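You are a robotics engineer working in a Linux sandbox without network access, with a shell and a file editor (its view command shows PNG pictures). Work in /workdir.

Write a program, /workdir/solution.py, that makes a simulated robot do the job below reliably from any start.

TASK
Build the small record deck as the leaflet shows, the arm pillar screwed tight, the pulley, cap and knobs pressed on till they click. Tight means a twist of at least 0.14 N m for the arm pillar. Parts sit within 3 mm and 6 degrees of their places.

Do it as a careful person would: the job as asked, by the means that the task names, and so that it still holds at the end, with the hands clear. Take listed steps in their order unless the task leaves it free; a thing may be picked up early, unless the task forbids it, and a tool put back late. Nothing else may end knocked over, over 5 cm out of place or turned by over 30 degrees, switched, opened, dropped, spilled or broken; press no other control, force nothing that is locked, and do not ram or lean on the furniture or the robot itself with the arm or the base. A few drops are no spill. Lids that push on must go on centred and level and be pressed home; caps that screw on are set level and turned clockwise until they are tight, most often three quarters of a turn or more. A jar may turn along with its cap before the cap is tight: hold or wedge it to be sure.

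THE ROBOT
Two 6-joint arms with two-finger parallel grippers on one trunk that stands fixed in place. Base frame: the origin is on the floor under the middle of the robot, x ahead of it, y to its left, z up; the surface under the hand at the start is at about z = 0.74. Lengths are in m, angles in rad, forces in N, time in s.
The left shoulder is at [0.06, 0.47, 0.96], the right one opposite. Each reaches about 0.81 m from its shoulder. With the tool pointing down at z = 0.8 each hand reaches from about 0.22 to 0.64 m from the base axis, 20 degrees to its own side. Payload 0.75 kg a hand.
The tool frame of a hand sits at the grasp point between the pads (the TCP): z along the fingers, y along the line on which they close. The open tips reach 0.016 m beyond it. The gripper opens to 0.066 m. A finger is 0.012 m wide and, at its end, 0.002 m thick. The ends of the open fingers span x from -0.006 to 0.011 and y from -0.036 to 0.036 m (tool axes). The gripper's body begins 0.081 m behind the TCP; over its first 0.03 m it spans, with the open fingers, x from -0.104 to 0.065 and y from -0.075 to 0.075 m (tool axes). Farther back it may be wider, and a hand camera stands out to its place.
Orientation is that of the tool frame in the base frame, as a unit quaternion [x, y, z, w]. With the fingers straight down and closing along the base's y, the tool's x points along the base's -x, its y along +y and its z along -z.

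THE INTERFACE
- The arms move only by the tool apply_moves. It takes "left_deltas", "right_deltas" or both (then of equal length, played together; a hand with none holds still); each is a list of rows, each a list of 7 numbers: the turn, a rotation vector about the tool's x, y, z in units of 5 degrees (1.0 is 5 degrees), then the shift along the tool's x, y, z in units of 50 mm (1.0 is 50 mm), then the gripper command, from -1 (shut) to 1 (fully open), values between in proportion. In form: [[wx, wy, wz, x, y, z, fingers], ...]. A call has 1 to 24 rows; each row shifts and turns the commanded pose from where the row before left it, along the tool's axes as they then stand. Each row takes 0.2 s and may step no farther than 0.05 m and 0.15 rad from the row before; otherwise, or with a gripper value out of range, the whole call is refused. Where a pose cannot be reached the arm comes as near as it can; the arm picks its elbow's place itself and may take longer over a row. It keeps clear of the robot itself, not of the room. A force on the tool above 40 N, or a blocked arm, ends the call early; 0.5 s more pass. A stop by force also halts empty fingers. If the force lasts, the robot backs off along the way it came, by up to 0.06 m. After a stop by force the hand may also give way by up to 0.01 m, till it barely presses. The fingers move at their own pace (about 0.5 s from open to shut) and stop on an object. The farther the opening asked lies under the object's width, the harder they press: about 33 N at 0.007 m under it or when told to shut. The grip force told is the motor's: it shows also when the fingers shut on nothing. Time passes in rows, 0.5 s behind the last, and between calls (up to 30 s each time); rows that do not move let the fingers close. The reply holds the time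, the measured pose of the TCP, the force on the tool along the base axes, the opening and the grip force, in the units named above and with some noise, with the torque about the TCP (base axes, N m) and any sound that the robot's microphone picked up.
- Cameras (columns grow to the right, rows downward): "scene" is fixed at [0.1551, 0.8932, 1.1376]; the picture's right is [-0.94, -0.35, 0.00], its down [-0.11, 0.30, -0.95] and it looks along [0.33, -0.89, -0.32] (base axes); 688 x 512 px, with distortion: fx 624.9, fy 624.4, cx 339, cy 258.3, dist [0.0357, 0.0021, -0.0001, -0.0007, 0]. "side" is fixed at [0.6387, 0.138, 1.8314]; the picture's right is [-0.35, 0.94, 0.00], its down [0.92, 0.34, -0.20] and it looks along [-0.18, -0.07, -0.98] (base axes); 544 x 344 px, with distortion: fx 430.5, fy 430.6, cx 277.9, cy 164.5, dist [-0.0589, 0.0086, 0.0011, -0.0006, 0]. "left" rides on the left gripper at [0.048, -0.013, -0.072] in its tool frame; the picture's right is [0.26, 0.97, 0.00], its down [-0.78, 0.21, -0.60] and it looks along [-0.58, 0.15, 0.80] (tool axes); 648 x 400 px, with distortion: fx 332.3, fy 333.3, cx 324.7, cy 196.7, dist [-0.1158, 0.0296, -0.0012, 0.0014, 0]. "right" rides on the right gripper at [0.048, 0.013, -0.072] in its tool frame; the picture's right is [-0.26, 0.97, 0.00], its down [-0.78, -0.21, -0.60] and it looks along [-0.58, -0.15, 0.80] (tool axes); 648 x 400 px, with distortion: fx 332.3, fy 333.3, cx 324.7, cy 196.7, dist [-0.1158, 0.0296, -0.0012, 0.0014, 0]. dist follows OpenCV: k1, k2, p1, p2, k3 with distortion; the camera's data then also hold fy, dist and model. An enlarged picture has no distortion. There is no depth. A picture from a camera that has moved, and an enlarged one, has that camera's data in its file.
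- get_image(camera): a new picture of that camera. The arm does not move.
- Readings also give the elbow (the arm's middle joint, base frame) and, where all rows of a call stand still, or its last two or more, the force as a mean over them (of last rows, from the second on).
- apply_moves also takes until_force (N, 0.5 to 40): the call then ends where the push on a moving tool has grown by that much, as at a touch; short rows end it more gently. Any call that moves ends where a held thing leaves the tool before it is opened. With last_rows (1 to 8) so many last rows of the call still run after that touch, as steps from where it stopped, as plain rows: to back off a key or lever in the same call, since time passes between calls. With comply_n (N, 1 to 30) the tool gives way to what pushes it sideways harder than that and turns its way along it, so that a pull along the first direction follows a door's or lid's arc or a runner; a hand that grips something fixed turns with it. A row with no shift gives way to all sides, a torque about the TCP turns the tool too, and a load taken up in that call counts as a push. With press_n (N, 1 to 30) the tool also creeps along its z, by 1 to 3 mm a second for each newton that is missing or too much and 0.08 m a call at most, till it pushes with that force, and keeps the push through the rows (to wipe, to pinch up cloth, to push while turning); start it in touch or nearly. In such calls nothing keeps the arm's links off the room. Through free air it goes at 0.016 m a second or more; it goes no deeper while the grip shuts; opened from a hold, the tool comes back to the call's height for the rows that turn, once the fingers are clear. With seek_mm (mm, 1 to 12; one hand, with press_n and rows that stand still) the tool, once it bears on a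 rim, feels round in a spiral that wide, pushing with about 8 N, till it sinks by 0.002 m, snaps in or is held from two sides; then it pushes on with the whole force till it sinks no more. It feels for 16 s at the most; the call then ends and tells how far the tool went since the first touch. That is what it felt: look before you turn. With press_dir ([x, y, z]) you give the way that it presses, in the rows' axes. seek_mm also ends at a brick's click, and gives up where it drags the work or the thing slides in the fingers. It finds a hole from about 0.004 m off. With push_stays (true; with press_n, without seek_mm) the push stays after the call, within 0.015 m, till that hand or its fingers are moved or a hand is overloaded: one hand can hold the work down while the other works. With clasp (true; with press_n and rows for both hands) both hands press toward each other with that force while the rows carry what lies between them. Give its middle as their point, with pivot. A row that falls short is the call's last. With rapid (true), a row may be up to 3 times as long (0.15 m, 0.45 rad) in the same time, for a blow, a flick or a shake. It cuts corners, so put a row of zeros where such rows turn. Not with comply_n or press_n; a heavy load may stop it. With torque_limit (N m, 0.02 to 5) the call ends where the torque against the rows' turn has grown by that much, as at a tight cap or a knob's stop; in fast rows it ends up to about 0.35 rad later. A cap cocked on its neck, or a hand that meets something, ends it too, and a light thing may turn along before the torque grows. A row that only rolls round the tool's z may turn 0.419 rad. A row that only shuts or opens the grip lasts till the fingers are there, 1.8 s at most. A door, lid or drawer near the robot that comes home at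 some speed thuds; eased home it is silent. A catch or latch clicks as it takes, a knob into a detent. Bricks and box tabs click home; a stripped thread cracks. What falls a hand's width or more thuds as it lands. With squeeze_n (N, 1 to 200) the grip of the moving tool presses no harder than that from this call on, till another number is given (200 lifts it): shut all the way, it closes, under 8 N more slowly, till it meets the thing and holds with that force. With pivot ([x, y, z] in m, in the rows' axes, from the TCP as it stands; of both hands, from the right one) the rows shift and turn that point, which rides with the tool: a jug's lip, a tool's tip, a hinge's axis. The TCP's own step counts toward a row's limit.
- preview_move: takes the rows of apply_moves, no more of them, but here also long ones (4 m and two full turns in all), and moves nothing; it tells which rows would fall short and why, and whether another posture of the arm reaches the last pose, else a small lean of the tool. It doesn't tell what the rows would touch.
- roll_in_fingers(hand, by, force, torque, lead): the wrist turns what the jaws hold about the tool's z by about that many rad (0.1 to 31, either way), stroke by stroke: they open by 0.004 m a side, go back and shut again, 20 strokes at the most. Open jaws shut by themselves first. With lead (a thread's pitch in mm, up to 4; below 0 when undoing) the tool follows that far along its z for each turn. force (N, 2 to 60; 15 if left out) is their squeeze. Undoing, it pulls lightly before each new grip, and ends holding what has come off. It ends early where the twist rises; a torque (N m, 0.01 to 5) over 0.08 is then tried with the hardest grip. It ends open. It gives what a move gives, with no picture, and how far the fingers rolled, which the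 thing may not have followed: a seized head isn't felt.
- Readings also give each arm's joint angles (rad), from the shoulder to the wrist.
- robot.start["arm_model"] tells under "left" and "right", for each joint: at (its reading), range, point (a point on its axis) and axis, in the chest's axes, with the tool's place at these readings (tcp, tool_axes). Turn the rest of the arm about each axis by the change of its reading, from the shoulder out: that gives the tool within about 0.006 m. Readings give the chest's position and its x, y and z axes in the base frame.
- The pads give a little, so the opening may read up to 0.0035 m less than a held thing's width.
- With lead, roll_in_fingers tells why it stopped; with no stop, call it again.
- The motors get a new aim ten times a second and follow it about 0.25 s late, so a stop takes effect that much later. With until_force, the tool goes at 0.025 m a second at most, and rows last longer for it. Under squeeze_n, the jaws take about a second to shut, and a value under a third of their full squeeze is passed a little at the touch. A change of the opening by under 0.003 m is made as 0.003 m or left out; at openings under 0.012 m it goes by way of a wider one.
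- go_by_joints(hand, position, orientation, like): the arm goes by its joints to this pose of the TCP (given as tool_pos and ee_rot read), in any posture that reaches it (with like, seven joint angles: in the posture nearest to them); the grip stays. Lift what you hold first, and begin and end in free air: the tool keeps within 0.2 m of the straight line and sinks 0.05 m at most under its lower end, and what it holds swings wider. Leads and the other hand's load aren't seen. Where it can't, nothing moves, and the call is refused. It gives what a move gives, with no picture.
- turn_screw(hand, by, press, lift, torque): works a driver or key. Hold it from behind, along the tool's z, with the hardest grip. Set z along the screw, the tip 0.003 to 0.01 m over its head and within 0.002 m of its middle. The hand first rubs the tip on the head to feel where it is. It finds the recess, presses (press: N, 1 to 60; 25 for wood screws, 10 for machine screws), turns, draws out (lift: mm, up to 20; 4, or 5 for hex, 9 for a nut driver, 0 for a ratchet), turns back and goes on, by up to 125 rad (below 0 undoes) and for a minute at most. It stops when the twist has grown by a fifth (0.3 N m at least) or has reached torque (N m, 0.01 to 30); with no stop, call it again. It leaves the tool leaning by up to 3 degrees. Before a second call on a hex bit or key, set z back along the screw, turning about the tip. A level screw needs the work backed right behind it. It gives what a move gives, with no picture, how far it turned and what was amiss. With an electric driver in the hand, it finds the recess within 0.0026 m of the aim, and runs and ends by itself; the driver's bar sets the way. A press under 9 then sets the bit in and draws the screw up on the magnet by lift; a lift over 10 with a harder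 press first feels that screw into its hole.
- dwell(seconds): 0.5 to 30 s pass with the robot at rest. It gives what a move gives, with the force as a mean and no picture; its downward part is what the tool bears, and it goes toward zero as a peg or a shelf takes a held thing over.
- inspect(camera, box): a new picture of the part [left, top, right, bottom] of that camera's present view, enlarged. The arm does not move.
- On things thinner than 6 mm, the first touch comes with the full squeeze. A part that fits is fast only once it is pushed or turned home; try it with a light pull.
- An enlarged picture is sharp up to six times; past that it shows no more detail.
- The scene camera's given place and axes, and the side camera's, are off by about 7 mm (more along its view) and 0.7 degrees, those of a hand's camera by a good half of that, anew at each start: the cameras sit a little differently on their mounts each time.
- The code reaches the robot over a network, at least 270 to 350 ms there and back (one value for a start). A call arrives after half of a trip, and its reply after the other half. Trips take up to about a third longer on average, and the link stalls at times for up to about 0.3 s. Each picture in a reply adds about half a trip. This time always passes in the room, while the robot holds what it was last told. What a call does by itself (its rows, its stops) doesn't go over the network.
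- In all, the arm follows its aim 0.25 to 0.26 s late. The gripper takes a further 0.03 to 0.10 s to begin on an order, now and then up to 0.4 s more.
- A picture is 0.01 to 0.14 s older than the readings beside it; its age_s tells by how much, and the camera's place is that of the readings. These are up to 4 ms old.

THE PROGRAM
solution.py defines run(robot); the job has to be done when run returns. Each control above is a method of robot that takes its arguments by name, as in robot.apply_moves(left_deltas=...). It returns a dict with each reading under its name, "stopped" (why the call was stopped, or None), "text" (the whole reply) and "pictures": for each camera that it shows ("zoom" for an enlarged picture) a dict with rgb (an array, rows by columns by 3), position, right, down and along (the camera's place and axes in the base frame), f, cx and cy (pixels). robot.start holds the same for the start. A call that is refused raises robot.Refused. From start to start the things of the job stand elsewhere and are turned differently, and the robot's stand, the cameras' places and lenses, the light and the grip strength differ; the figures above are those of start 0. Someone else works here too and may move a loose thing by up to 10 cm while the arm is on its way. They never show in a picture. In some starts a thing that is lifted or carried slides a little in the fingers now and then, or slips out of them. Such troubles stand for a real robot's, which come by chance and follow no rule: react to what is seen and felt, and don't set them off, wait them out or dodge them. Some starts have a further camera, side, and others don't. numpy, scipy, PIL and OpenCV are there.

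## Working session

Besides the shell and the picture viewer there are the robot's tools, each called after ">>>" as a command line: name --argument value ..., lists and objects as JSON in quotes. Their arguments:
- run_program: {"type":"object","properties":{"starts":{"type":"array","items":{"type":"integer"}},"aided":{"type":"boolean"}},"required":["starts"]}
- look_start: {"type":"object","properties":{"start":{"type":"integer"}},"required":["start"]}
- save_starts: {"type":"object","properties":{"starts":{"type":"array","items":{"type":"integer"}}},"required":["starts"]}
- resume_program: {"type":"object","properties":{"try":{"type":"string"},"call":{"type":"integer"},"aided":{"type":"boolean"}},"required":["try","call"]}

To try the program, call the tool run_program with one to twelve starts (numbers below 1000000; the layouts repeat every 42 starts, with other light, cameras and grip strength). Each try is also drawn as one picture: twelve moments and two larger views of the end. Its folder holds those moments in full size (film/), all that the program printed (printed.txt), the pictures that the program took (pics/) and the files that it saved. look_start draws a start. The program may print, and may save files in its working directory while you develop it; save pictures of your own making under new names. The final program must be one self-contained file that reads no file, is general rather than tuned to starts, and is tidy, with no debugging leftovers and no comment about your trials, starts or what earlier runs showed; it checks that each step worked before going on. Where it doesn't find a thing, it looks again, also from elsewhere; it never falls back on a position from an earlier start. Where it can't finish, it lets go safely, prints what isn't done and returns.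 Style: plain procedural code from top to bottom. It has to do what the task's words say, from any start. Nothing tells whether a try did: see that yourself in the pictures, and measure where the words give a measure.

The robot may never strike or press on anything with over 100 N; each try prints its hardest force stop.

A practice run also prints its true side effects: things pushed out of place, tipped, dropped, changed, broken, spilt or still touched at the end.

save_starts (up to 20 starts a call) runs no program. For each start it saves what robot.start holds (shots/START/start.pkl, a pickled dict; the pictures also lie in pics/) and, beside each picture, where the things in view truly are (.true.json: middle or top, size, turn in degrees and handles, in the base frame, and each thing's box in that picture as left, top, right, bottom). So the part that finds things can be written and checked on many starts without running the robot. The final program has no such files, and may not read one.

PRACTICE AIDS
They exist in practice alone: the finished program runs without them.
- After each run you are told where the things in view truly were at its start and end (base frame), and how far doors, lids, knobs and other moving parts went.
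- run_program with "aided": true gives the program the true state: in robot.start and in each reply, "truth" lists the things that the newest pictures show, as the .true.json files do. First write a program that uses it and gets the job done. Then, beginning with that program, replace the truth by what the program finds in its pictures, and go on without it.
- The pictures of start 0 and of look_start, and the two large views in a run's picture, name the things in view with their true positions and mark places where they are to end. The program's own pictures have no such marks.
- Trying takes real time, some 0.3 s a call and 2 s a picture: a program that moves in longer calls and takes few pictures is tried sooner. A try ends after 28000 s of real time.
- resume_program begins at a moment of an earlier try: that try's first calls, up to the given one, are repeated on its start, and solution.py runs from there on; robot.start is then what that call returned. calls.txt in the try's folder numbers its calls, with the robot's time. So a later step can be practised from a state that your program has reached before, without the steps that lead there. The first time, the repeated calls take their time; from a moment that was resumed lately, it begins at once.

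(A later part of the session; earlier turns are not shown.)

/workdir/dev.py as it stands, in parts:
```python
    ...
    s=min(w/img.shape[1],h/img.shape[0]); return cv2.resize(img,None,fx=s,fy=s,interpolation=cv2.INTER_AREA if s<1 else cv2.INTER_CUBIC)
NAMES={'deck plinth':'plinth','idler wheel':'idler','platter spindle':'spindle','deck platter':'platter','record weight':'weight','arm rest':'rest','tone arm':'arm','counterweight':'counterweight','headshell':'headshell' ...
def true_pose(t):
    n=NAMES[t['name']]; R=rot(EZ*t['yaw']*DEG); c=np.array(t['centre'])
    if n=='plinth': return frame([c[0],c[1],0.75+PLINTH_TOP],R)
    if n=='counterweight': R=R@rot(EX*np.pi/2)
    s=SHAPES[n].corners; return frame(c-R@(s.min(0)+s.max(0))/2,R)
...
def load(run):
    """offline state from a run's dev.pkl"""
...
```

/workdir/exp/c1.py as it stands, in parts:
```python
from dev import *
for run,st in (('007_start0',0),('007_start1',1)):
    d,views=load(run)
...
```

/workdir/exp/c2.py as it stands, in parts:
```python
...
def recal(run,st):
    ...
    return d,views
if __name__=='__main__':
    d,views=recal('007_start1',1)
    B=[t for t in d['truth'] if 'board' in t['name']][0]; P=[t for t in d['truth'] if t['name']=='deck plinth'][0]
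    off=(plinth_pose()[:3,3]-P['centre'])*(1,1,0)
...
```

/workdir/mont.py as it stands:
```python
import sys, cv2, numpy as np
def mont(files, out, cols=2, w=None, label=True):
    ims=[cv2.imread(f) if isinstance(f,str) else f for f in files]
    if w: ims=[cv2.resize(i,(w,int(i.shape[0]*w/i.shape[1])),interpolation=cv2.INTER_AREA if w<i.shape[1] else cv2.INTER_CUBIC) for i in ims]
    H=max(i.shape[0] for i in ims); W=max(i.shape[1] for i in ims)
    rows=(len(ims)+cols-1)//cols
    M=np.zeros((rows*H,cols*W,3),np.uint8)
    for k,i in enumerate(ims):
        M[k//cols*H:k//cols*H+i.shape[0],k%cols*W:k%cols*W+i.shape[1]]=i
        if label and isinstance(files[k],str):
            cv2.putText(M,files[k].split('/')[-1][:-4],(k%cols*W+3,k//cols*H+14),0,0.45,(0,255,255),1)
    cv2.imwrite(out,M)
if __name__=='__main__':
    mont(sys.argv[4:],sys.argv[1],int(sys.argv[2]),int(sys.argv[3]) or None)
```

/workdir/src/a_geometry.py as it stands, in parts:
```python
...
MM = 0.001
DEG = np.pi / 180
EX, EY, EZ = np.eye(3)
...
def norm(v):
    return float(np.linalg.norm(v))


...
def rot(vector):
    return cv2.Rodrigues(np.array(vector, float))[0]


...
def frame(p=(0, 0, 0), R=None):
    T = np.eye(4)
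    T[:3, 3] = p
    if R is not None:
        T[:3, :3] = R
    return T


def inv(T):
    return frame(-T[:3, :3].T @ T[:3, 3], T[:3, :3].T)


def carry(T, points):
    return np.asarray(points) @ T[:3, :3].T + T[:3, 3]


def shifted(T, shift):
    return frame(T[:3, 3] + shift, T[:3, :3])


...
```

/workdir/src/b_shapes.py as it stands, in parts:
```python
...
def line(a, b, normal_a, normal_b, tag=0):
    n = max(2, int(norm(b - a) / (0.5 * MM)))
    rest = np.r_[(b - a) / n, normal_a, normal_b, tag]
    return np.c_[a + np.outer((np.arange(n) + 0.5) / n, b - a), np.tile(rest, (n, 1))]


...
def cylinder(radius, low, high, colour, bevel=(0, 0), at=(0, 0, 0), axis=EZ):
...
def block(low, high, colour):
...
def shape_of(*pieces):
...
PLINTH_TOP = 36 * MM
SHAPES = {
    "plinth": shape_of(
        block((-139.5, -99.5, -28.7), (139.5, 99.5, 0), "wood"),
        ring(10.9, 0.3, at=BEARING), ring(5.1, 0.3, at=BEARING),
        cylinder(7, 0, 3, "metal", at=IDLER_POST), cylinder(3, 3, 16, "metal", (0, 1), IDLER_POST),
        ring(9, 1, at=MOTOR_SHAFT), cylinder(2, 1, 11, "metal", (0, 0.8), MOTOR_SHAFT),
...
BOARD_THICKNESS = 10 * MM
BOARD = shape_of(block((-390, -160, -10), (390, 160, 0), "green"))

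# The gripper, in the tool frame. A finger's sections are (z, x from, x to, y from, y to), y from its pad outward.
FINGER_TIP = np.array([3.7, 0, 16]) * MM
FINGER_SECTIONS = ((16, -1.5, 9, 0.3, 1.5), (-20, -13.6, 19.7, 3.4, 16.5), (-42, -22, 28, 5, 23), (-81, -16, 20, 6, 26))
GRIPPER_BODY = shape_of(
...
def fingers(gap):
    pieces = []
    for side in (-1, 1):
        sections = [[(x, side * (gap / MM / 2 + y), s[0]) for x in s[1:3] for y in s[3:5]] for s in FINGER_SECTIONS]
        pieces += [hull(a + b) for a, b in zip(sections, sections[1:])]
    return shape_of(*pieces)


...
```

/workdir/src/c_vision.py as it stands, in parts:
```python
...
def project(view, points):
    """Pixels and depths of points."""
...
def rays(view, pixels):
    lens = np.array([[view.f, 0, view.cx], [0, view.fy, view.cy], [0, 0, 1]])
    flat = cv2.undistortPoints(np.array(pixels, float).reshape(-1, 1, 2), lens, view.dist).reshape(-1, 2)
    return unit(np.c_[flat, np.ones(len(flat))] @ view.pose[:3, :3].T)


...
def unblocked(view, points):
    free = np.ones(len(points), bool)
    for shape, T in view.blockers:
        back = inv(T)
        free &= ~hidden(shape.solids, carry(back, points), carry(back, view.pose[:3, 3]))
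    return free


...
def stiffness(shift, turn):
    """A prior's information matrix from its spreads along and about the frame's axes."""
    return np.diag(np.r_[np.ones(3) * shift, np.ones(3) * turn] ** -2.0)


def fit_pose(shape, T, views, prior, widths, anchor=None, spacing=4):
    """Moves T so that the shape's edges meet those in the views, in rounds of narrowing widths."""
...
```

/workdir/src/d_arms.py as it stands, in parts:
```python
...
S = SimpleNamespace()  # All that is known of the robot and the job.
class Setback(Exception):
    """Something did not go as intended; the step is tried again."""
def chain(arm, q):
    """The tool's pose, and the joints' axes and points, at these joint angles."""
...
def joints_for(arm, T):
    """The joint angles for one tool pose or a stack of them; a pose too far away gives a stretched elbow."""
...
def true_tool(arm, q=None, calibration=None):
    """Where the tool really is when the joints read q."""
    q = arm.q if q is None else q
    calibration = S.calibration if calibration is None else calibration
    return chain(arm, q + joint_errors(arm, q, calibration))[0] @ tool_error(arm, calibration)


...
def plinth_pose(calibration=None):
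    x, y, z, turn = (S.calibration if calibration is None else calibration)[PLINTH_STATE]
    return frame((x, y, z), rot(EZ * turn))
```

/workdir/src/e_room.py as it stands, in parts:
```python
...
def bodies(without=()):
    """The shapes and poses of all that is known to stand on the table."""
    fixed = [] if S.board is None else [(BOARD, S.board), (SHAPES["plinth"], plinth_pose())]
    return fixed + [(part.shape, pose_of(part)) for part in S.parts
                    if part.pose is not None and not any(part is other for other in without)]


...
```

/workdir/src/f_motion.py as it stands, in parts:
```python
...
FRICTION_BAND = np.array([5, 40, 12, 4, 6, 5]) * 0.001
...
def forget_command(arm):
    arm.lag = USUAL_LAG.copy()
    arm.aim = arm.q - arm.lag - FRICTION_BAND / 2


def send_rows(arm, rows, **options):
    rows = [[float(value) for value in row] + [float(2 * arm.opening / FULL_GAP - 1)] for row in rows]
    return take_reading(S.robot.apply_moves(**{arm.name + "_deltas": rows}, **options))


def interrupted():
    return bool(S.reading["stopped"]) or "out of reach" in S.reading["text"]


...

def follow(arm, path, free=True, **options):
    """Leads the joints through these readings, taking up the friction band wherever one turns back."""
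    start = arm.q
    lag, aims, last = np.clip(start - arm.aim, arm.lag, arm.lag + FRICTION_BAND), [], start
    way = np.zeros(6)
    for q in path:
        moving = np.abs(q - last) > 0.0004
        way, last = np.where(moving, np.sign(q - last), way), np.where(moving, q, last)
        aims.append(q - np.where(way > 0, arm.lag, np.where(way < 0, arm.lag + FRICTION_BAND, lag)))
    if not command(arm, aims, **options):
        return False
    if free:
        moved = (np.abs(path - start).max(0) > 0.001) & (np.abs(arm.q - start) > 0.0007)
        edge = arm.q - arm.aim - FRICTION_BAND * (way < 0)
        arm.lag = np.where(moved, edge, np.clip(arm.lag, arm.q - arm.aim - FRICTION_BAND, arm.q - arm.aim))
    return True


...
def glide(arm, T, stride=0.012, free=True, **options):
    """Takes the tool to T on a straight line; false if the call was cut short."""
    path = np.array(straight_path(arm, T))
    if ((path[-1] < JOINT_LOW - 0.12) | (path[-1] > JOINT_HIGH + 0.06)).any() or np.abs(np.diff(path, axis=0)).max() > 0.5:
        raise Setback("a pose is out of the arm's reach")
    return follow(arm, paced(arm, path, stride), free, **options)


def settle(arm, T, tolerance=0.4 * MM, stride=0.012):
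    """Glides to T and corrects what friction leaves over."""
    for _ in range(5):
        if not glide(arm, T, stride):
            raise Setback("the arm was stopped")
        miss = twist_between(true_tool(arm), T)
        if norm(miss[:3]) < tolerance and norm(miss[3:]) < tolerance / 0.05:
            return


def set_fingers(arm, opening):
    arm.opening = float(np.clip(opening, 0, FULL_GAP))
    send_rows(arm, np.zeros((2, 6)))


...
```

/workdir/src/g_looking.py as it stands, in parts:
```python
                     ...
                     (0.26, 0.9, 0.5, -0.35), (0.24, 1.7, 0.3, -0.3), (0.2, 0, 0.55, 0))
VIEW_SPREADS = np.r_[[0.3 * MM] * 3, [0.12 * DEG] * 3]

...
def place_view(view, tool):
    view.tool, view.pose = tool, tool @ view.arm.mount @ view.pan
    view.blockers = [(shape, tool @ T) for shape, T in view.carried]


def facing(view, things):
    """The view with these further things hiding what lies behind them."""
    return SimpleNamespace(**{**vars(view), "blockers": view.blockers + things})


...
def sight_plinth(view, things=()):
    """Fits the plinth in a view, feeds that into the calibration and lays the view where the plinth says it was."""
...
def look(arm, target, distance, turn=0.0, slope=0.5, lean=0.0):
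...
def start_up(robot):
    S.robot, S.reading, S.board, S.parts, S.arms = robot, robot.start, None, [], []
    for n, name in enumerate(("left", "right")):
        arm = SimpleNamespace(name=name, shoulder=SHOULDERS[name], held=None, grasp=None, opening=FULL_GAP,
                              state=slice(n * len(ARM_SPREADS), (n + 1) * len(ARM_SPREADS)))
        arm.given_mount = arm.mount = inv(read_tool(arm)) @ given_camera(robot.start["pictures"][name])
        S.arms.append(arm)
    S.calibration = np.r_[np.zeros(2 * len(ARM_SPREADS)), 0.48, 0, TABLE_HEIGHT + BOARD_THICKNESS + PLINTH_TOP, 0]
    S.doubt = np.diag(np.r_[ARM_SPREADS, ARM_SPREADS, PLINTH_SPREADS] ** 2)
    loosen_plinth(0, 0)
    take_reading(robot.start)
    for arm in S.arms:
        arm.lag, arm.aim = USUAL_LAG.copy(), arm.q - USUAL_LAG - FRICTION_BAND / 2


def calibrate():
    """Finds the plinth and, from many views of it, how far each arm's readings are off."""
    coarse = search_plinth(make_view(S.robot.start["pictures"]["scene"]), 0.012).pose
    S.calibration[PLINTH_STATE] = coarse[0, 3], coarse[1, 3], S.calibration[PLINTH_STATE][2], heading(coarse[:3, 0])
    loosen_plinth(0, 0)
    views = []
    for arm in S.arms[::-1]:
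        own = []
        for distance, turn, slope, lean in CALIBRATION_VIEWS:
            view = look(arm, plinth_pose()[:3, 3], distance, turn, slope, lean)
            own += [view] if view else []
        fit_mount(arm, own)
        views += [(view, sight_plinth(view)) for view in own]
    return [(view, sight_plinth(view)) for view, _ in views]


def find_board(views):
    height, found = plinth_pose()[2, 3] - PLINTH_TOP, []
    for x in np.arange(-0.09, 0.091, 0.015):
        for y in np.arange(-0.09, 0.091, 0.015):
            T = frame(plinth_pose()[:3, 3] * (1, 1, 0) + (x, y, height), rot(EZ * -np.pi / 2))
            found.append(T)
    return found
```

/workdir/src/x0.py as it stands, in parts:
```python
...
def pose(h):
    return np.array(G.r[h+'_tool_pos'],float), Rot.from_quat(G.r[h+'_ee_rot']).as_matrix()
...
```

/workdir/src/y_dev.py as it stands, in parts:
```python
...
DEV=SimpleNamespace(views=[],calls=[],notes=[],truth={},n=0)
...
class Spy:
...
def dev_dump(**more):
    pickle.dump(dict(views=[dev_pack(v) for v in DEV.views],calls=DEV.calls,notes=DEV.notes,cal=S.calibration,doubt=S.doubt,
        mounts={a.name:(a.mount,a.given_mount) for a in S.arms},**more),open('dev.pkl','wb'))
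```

View /workdir/tmp/a.png

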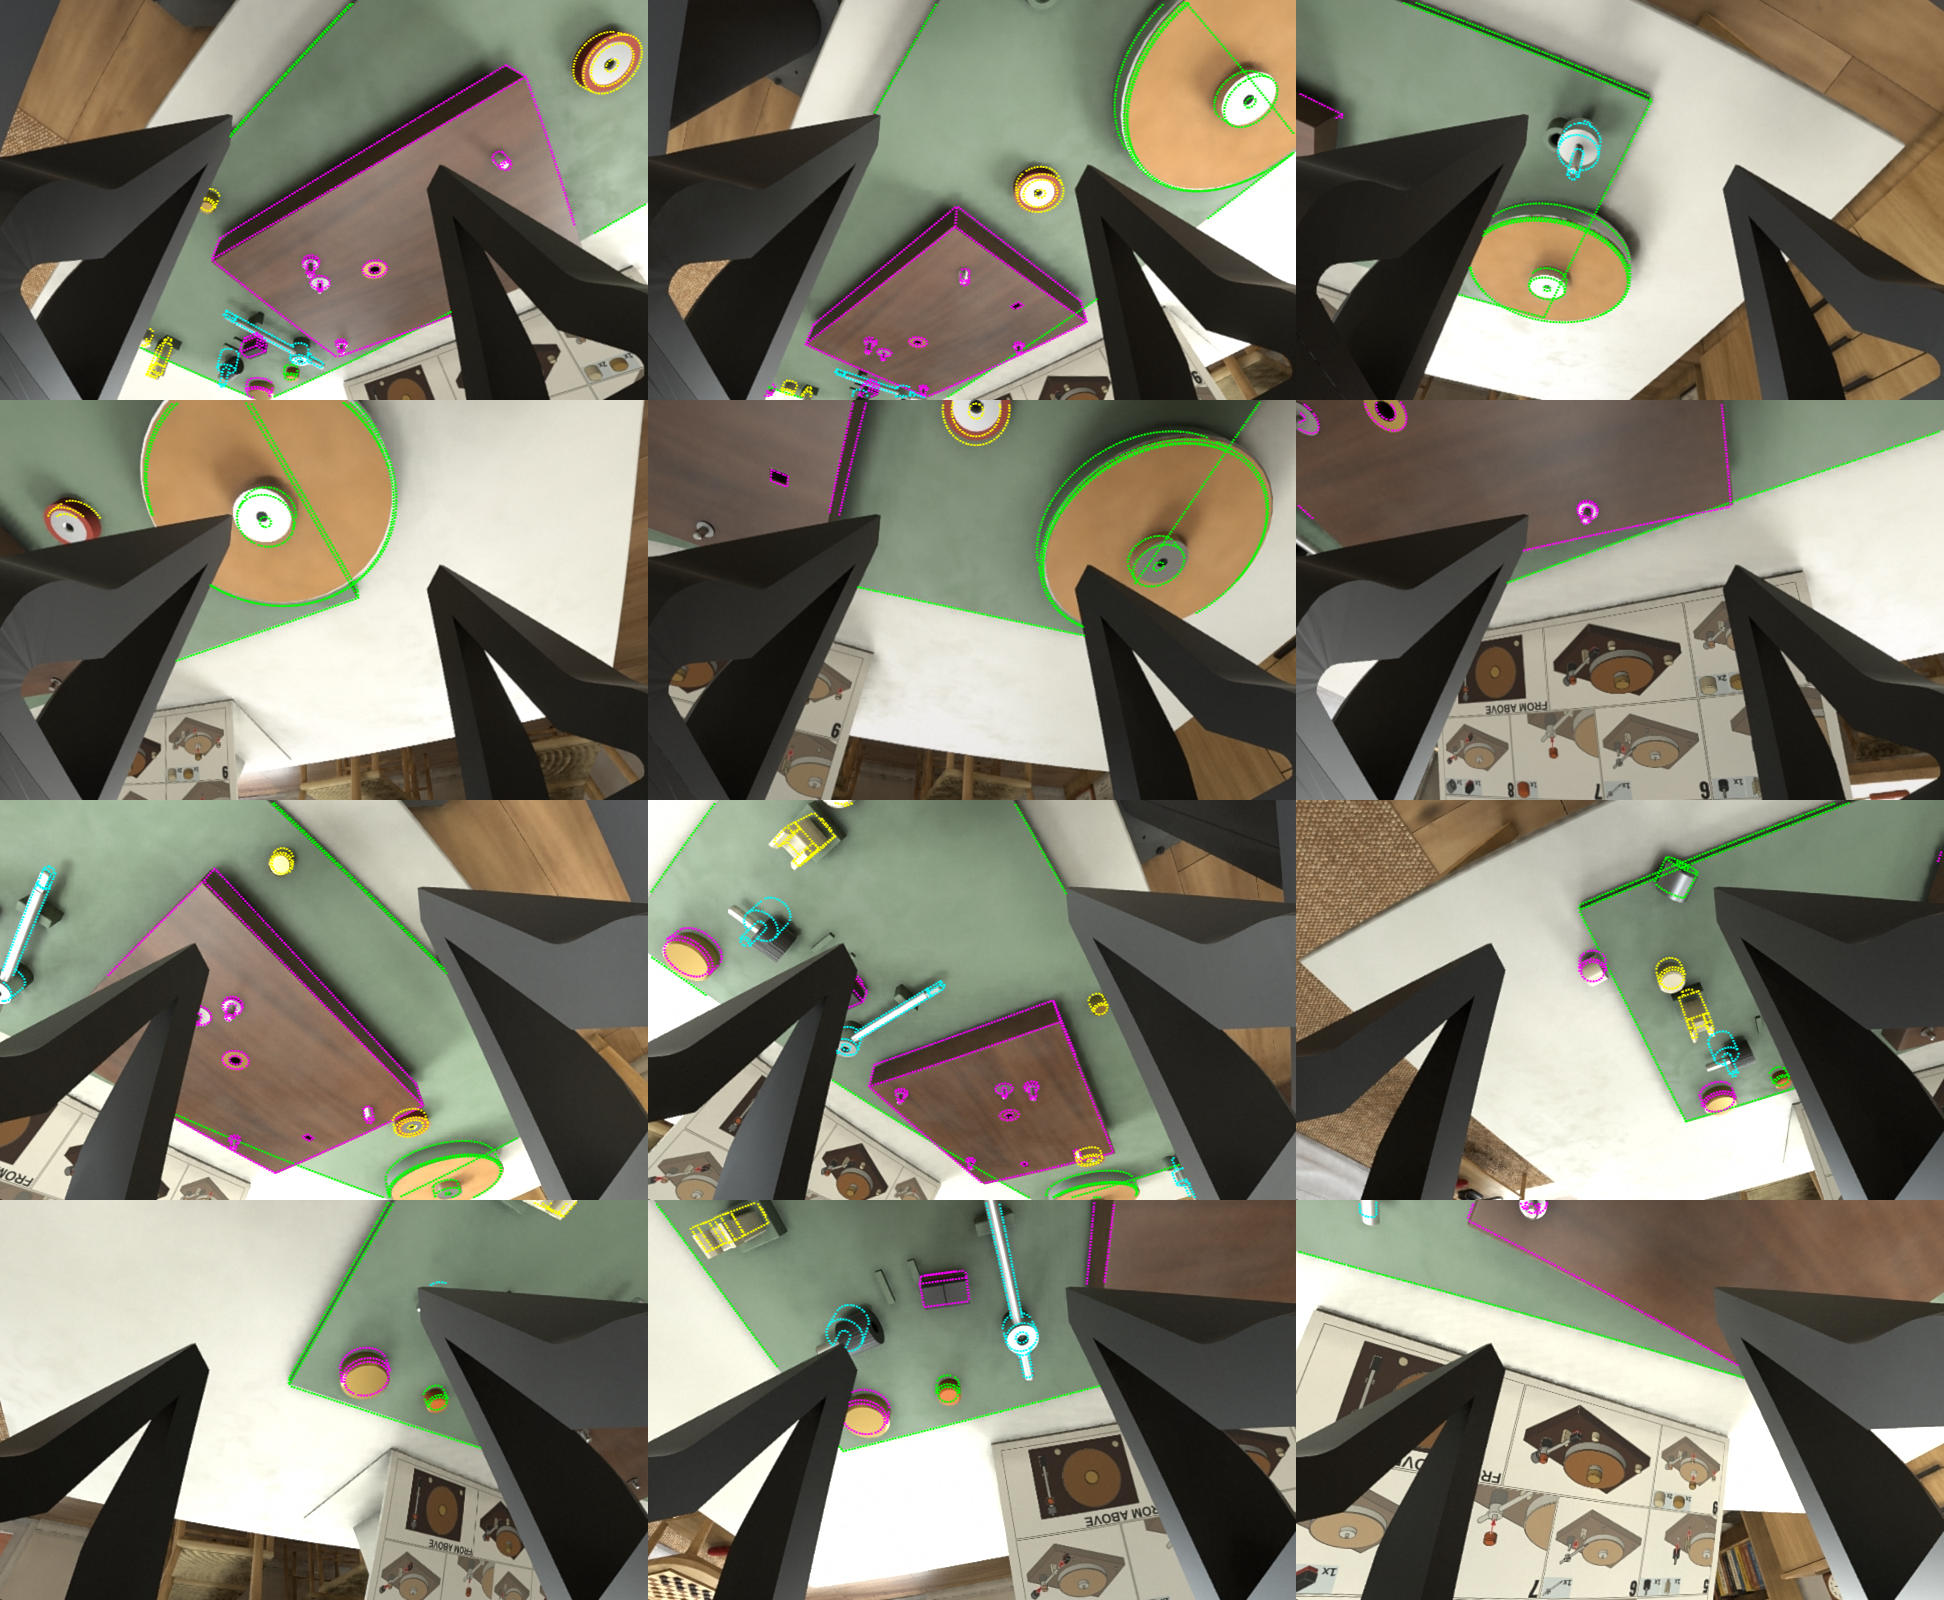

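```bash
cd /workdir && cat > exp/c3.py <<'E'
from dev import *
exec(open('exp/c2.py').read().split("if __name__")[0])
out=[]
for run,st in (('007_start1',1),('007_start0',0)):
    d,views=recal(run,st)
    B=[t for t in d['truth'] if 'board' in t['name']][0]; P=[t for t in d['truth'] if t['name']=='deck plinth'][0]
    off=(plinth_pose()[:3,3]-P['centre'])*(1,1,0)
    T=frame(np.r_[B['centre'][:2],plinth_pose()[2,3]-PLINTH_TOP]+off,rot(EZ*B['yaw']*DEG))
    T=fit_pose(BOARD,T,[facing(v,[(SHAPES['plinth'],plinth_pose())]) for v in views],stiffness(0.01,(0.003,0.003,0.02)),np.array([6,4,2,1,.6])*MM).pose
    for t in d['truth']:
        if t['name'] in('arm rest','tone arm'): print(t['name'],carry(inv(T),true_pose(t)[:3,3]+off)*1000)
    for (x0,y0),idx in (((160,-90),(21,22,24)),((-400,-160),(15,16))):
      for i in idx:
        v=views[i]; xs,ys=np.meshgrid(x0+np.arange(800)/4,y0+200-np.arange(800)/4)
        px=project(v,carry(T,np.c_[xs.ravel(),ys.ravel(),0*xs.ravel()]*MM))[0].reshape(800,800,2).astype(np.float32)
        im=np.ascontiguousarray(cv2.remap(v.rgb,px,None,cv2.INTER_CUBIC)[:,:,::-1])
        for k in range(0,200,20):
            cv2.line(im,(k*4,0),(k*4,800),(255,255,0),1); cv2.putText(im,str(x0+k),(k*4+2,14),0,.5,(0,0,255)); cv2.line(im,(0,k*4),(800,k*4),(255,255,0),1); cv2.putText(im,str(y0+200-k),(2,k*4-2),0,.5,(0,0,255))
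        out.append(im)
mont([out[k] for k in (0,2,5,7,3,9)],'tmp/a.png',3,640)
E
./py exp/c3.py
```

```text
arm rest [334.104 -49.523  -1.106]
tone arm [195.63   72.211  10.144]
arm rest [335.828 -42.221   0.524]
tone arm [193.928  75.435  11.867]
```

View /workdir/tmp/a.png

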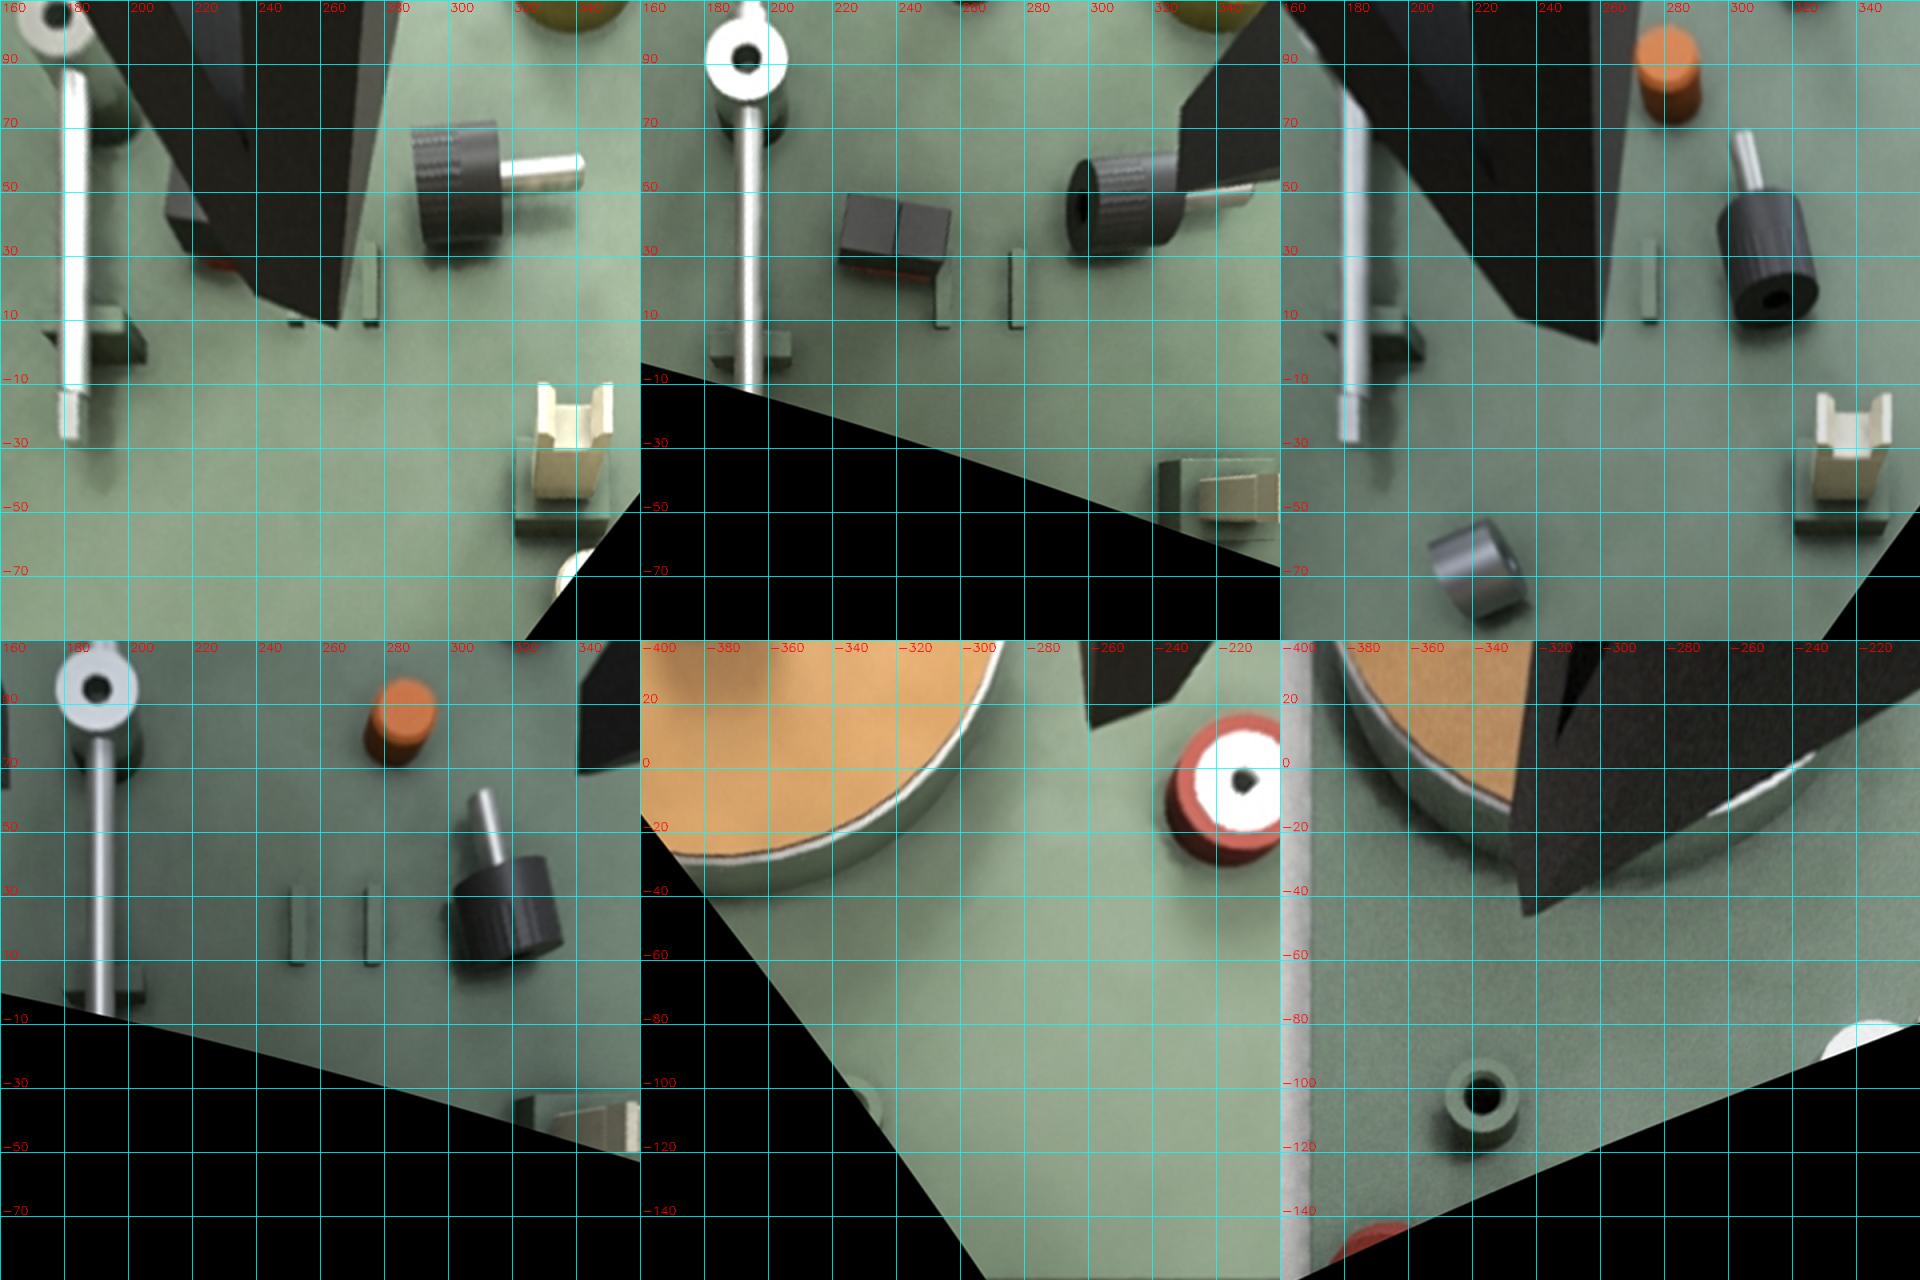

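```bash
cd /workdir && python3 - <<'E'
s=open('src/b_shapes.py').read()
s=s.replace('''BOARD = shape_of(block((-390, -160, -10), (390, 160, 0), "green"))
''','''BOARD = shape_of(block((-390, -160, -10), (390, 160, 0), "green"))
HOLDERS = shape_of(block((183, -4, 0), (206, 4, 22), "green"), cylinder(11, 0, 12, "green", at=(194.5, 75, 0)),
                   block((251, 8, 0), (256, 32, 4), "green"), block((274, 8, 0), (279, 32, 4), "green"),
                   block((321, -57, 0), (350, -33, 10), "green"), cylinder(10.5, 0, 22, "green", at=(-340, -110, 0)))
''')
open('src/b_shapes.py','w').write(s)
s=open('src/e_room.py').read()
s=s.replace('[(BOARD, S.board), (SHAPES','[(BOARD, S.board), (HOLDERS, S.board), (SHAPES')
open('src/e_room.py','w').write(s)
E
cat > exp/v2.py <<'E'
from dev import *
d,views=load('007_start1'); v=views[0]; ims=[]
px=np.stack(np.meshgrid(np.arange(0,648,2),np.arange(0,400,2)),-1).reshape(-1,2)
P=v.pose[:3,3]+rays(v,px)*0.4
for gap in (0.066,0.03,0.0):
    v.carried=[(fingers(gap),np.eye(4))]; place_view(v,v.tool); m=unblocked(v,P).reshape(200,324); print(gap,m.mean())
    im=v.rgb[::2,::2,::-1].copy(); im[~m]=im[~m]//2+(0,0,100); ims.append(im)
mont(ims,'tmp/a.png',3,500)
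E
./py exp/v2.py
```

```text
0.066 0.6313117283950618
0.03 0.49608024691358027
0.0 0.5273456790123456
```

View /workdir/tmp/a.png

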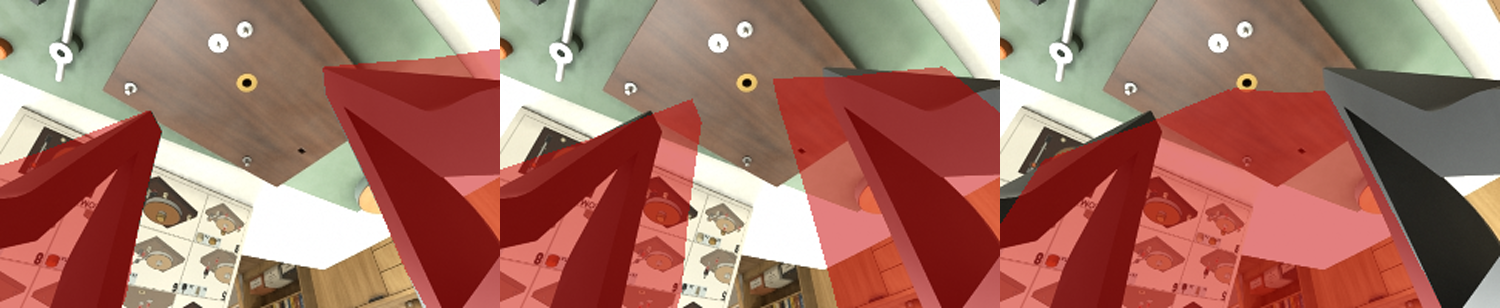

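```bash
cd /workdir && python3 - <<'E'
s=open('src/g_looking.py').read()
a=s.index('def find_board')
s=s[:a]+'''def fit_board(views, starts):
    views = [facing(view, [(SHAPES["plinth"], plinth_pose())]) for view in views]
    prior, widths = stiffness((0.05, 0.05, 0.002), (0.001, 0.001, 0.03)), np.array([16, 10, 6, 3, 1.5, 0.8]) * MM
    S.board = max((fit_pose(BOARD, T, views, prior, widths, spacing=12) for T in starts), key=lambda fit: fit.score).pose


def survey(places):
    """Pictures of these places of the board's frame, each from the nearer hand."""
    views = []
    for n, (x, y) in enumerate(places):
        target = carry(S.board, np.array([x, y, 0]) * MM)
        arm = S.arms[0] if x < 0 else S.arms[1]
        view = look(arm, target, 0.26, S.random.uniform(0.2, 0.7) * (-1) ** n, 0.4)
        if view:
            sight_plinth(view)
            views.append(view)
    return views


def look_round():
    """Calibrates the arms, finds the board and returns views of all that lies round it."""
    views = calibrate()
    under = shifted(frame(plinth_pose()[:3, 3], rot(EZ * -np.pi / 2)), -EZ * PLINTH_TOP)
    fit_board(views, [shifted(under, (x, y, 0)) for x in (-0.06, -0.02, 0.02, 0.06) for y in (-0.06, -0.02, 0.02, 0.06)])
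    views += survey(SURVEY_PLACES)
    fit_board(views, [S.board])
    return views
'''
s=s.replace('''        views += [(view, sight_plinth(view)) for view in own]
    return [(view, sight_plinth(view)) for view, _ in views]
''','''        views += own
        for view in own:
            sight_plinth(view)
    for view in views:
        sight_plinth(view)
    return views
''')
s=s.replace('''VIEW_SPREADS =''','''SURVEY_PLACES = [(side * x, y) for side in (-1, 1) for x, y in (
    (1, -150), (190, -130), (350, -140), (400, 0), (260, 0), (350, 130), (190, 130), (1, 160))]
VIEW_SPREADS =''')
s=s.replace('''    for n, name in enumerate(("left", "right")):
        arm = Simple''','''    S.random = np.random.default_rng(0)
    for n, name in enumerate(("left", "right")):
        arm = Simple''')
open('src/g_looking.py','w').write(s)
s=open('src/f_motion.py').read()
a=s.index('def settle'); b=s.index('def set_fingers')
s=s[:a]+'''CUBE = np.stack(np.meshgrid(*[np.linspace(-1, 1, 21)] * 3), -1).reshape(-1, 3)


def nudge(arm, point, shift, way, free=True, **options):
    """Shifts a point that rides with the tool by a few millimetres, most exactly across `way`.

    Small turns are followed unevenly, so the command is only shifted: as far as it takes with the joints' friction."""
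    tool, axes, points = chain(arm, arm.q)
    per_shift = np.linalg.inv(np.c_[np.cross(axes, tool[:3, 3] - points), axes].T)[:, :3]
    lever, weights = np.cross(axes, carry(tool, point) - points), np.eye(3) - 0.7 * np.outer(way, way)
    best = shift
    for span in (6 * MM, 0.7 * MM):
        tries = best + span * CUBE
        strain = arm.q - arm.aim - tries @ per_shift.T
        turns = np.clip(strain, arm.lag, arm.lag + FRICTION_BAND) - strain
        pick = ((((turns @ lever - shift) @ weights) ** 2).sum(1) + 0.01 * ((tries - shift) ** 2).sum(1)).argmin()
        best, turn = tries[pick], turns[pick]
    aimed = chain(arm, arm.aim)[0]
    arm.aim = joints_for(arm, shifted(aimed, best))
    send_rows(arm, [np.r_[0, 0, 0, best @ aimed[:3, :3] / 0.1]] * 2, **options)
    if interrupted():
        forget_command(arm)
        return False
    if free:
        learn_lag(arm, np.sign(turn) * (np.abs(turn) > 0.0005), 0.5)
    return True


def settle(arm, T, point=(0, 0, 0), way=-EZ, tolerance=0.7 * MM):
    """Brings the tool, which is nearly at T, so near that the point is within the tolerance across `way`."""
    for _ in range(7):
        miss = carry(T, point) - carry(true_tool(arm), point)
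        across = miss - way * (miss @ way)
        if norm(across) < tolerance and abs(miss @ way) < 2.5 * tolerance:
            return
        if not (nudge(arm, point, miss - 0.2 * across, way) if norm(miss) < 4 * MM else glide(arm, T)):
            raise Setback("the arm was stopped")


'''+s[b:]
s=s.replace('''        moved = (np.abs(path - start).max(0) > 0.001) & (np.abs(arm.q - start) > 0.0007)
        edge = arm.q - arm.aim - FRICTION_BAND * (way < 0)
        arm.lag = np.where(moved, edge, np.clip(arm.lag, arm.q - arm.aim - FRICTION_BAND, arm.q - arm.aim))
    return True
''','''        learn_lag(arm, way * (np.abs(path - start).max(0) > 0.002), 0.85)
    return True
''')
s=s.replace('''def follow(''','''def learn_lag(arm, way, gain):
    """Updates the lag of the joints that have just turned this way (1, -1 or 0 for each)."""
    strain = arm.q - arm.aim
    edge = strain - FRICTION_BAND * (way < 0)
    arm.lag = np.clip(arm.lag + gain * (way != 0) * (edge - arm.lag), strain - FRICTION_BAND, strain)


def follow(''')
open('src/f_motion.py','w').write(s)
E
cat > exp/run_survey.py <<'E'
def run(robot):
    robot=Spy(robot); start_up(robot)
    truth=robot.start['truth']
    try:
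        DEV.views+=look_round()
        print(np.array([s.oddness for s in S.sightings]).max(),len(S.sightings),len(DEV.views))
    except Exception: traceback.print_exc()
    dev_dump(truth=truth,board=S.board,last_truth=DEV.last_truth)
E
./mk exp/run_survey.py; python3 - <<'E'
import json,glob
for s in range(20):
    th={}
    for f in glob.glob(f'/workdir/shots/{s}/pics/*.true.json'):
        for t in json.load(open(f))['things']: th[(t['name'],tuple(t['centre']))]=t
    print(s,len(th),[(t['name'].split()[-1],t['tilt'],t['foot_top_z'][0]) for t in th.values() if (t['tilt'] not in (0,) or t['foot_top_z'][0]<0.745) and 'board' not in t['name'] and 'leaflet' not in t['name'] and not('pillar' in t['name'] and t['tilt']==90)])
E
```

```text
1116 solution.py
0 15 [('wheel', 27, 0.738)]
1 15 [('knob', 86, 0.736)]
2 16 [('wheel', 21, 0.737), ('knob', 36, 0.738)]
3 15 [('wheel', 22, 0.737), ('pulley', 87, 0.737)]
4 15 []
5 15 [('knob', 37, 0.737)]
6 15 [('spindle', 0, 0.74), ('knob', 34, 0.738)]
7 15 [('knob', 86, 0.736)]
8 15 []
9 15 [('knob', 86, 0.736)]
10 15 [('wheel', 17, 0.737), ('platter', 6, 0.737), ('pulley', 90, 0.739), ('knob', 90, 0.736)]
11 15 [('wheel', 27, 0.737)]
12 15 [('pulley', 0, 0.74)]
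13 15 [('wheel', 23, 0.739), ('spindle', 0, 0.74)]
14 15 [('spindle', 0, 0.74), ('pulley', 0, 0.74)]
15 15 [('wheel', 0, 0.74), ('spindle', 0, 0.74), ('pulley', 87, 0.737), ('knob', 33, 0.738)]
16 16 [('wheel', 29, 0.738)]
17 15 [('spindle', 0, 0.74)]
18 16 []
19 15 []
```

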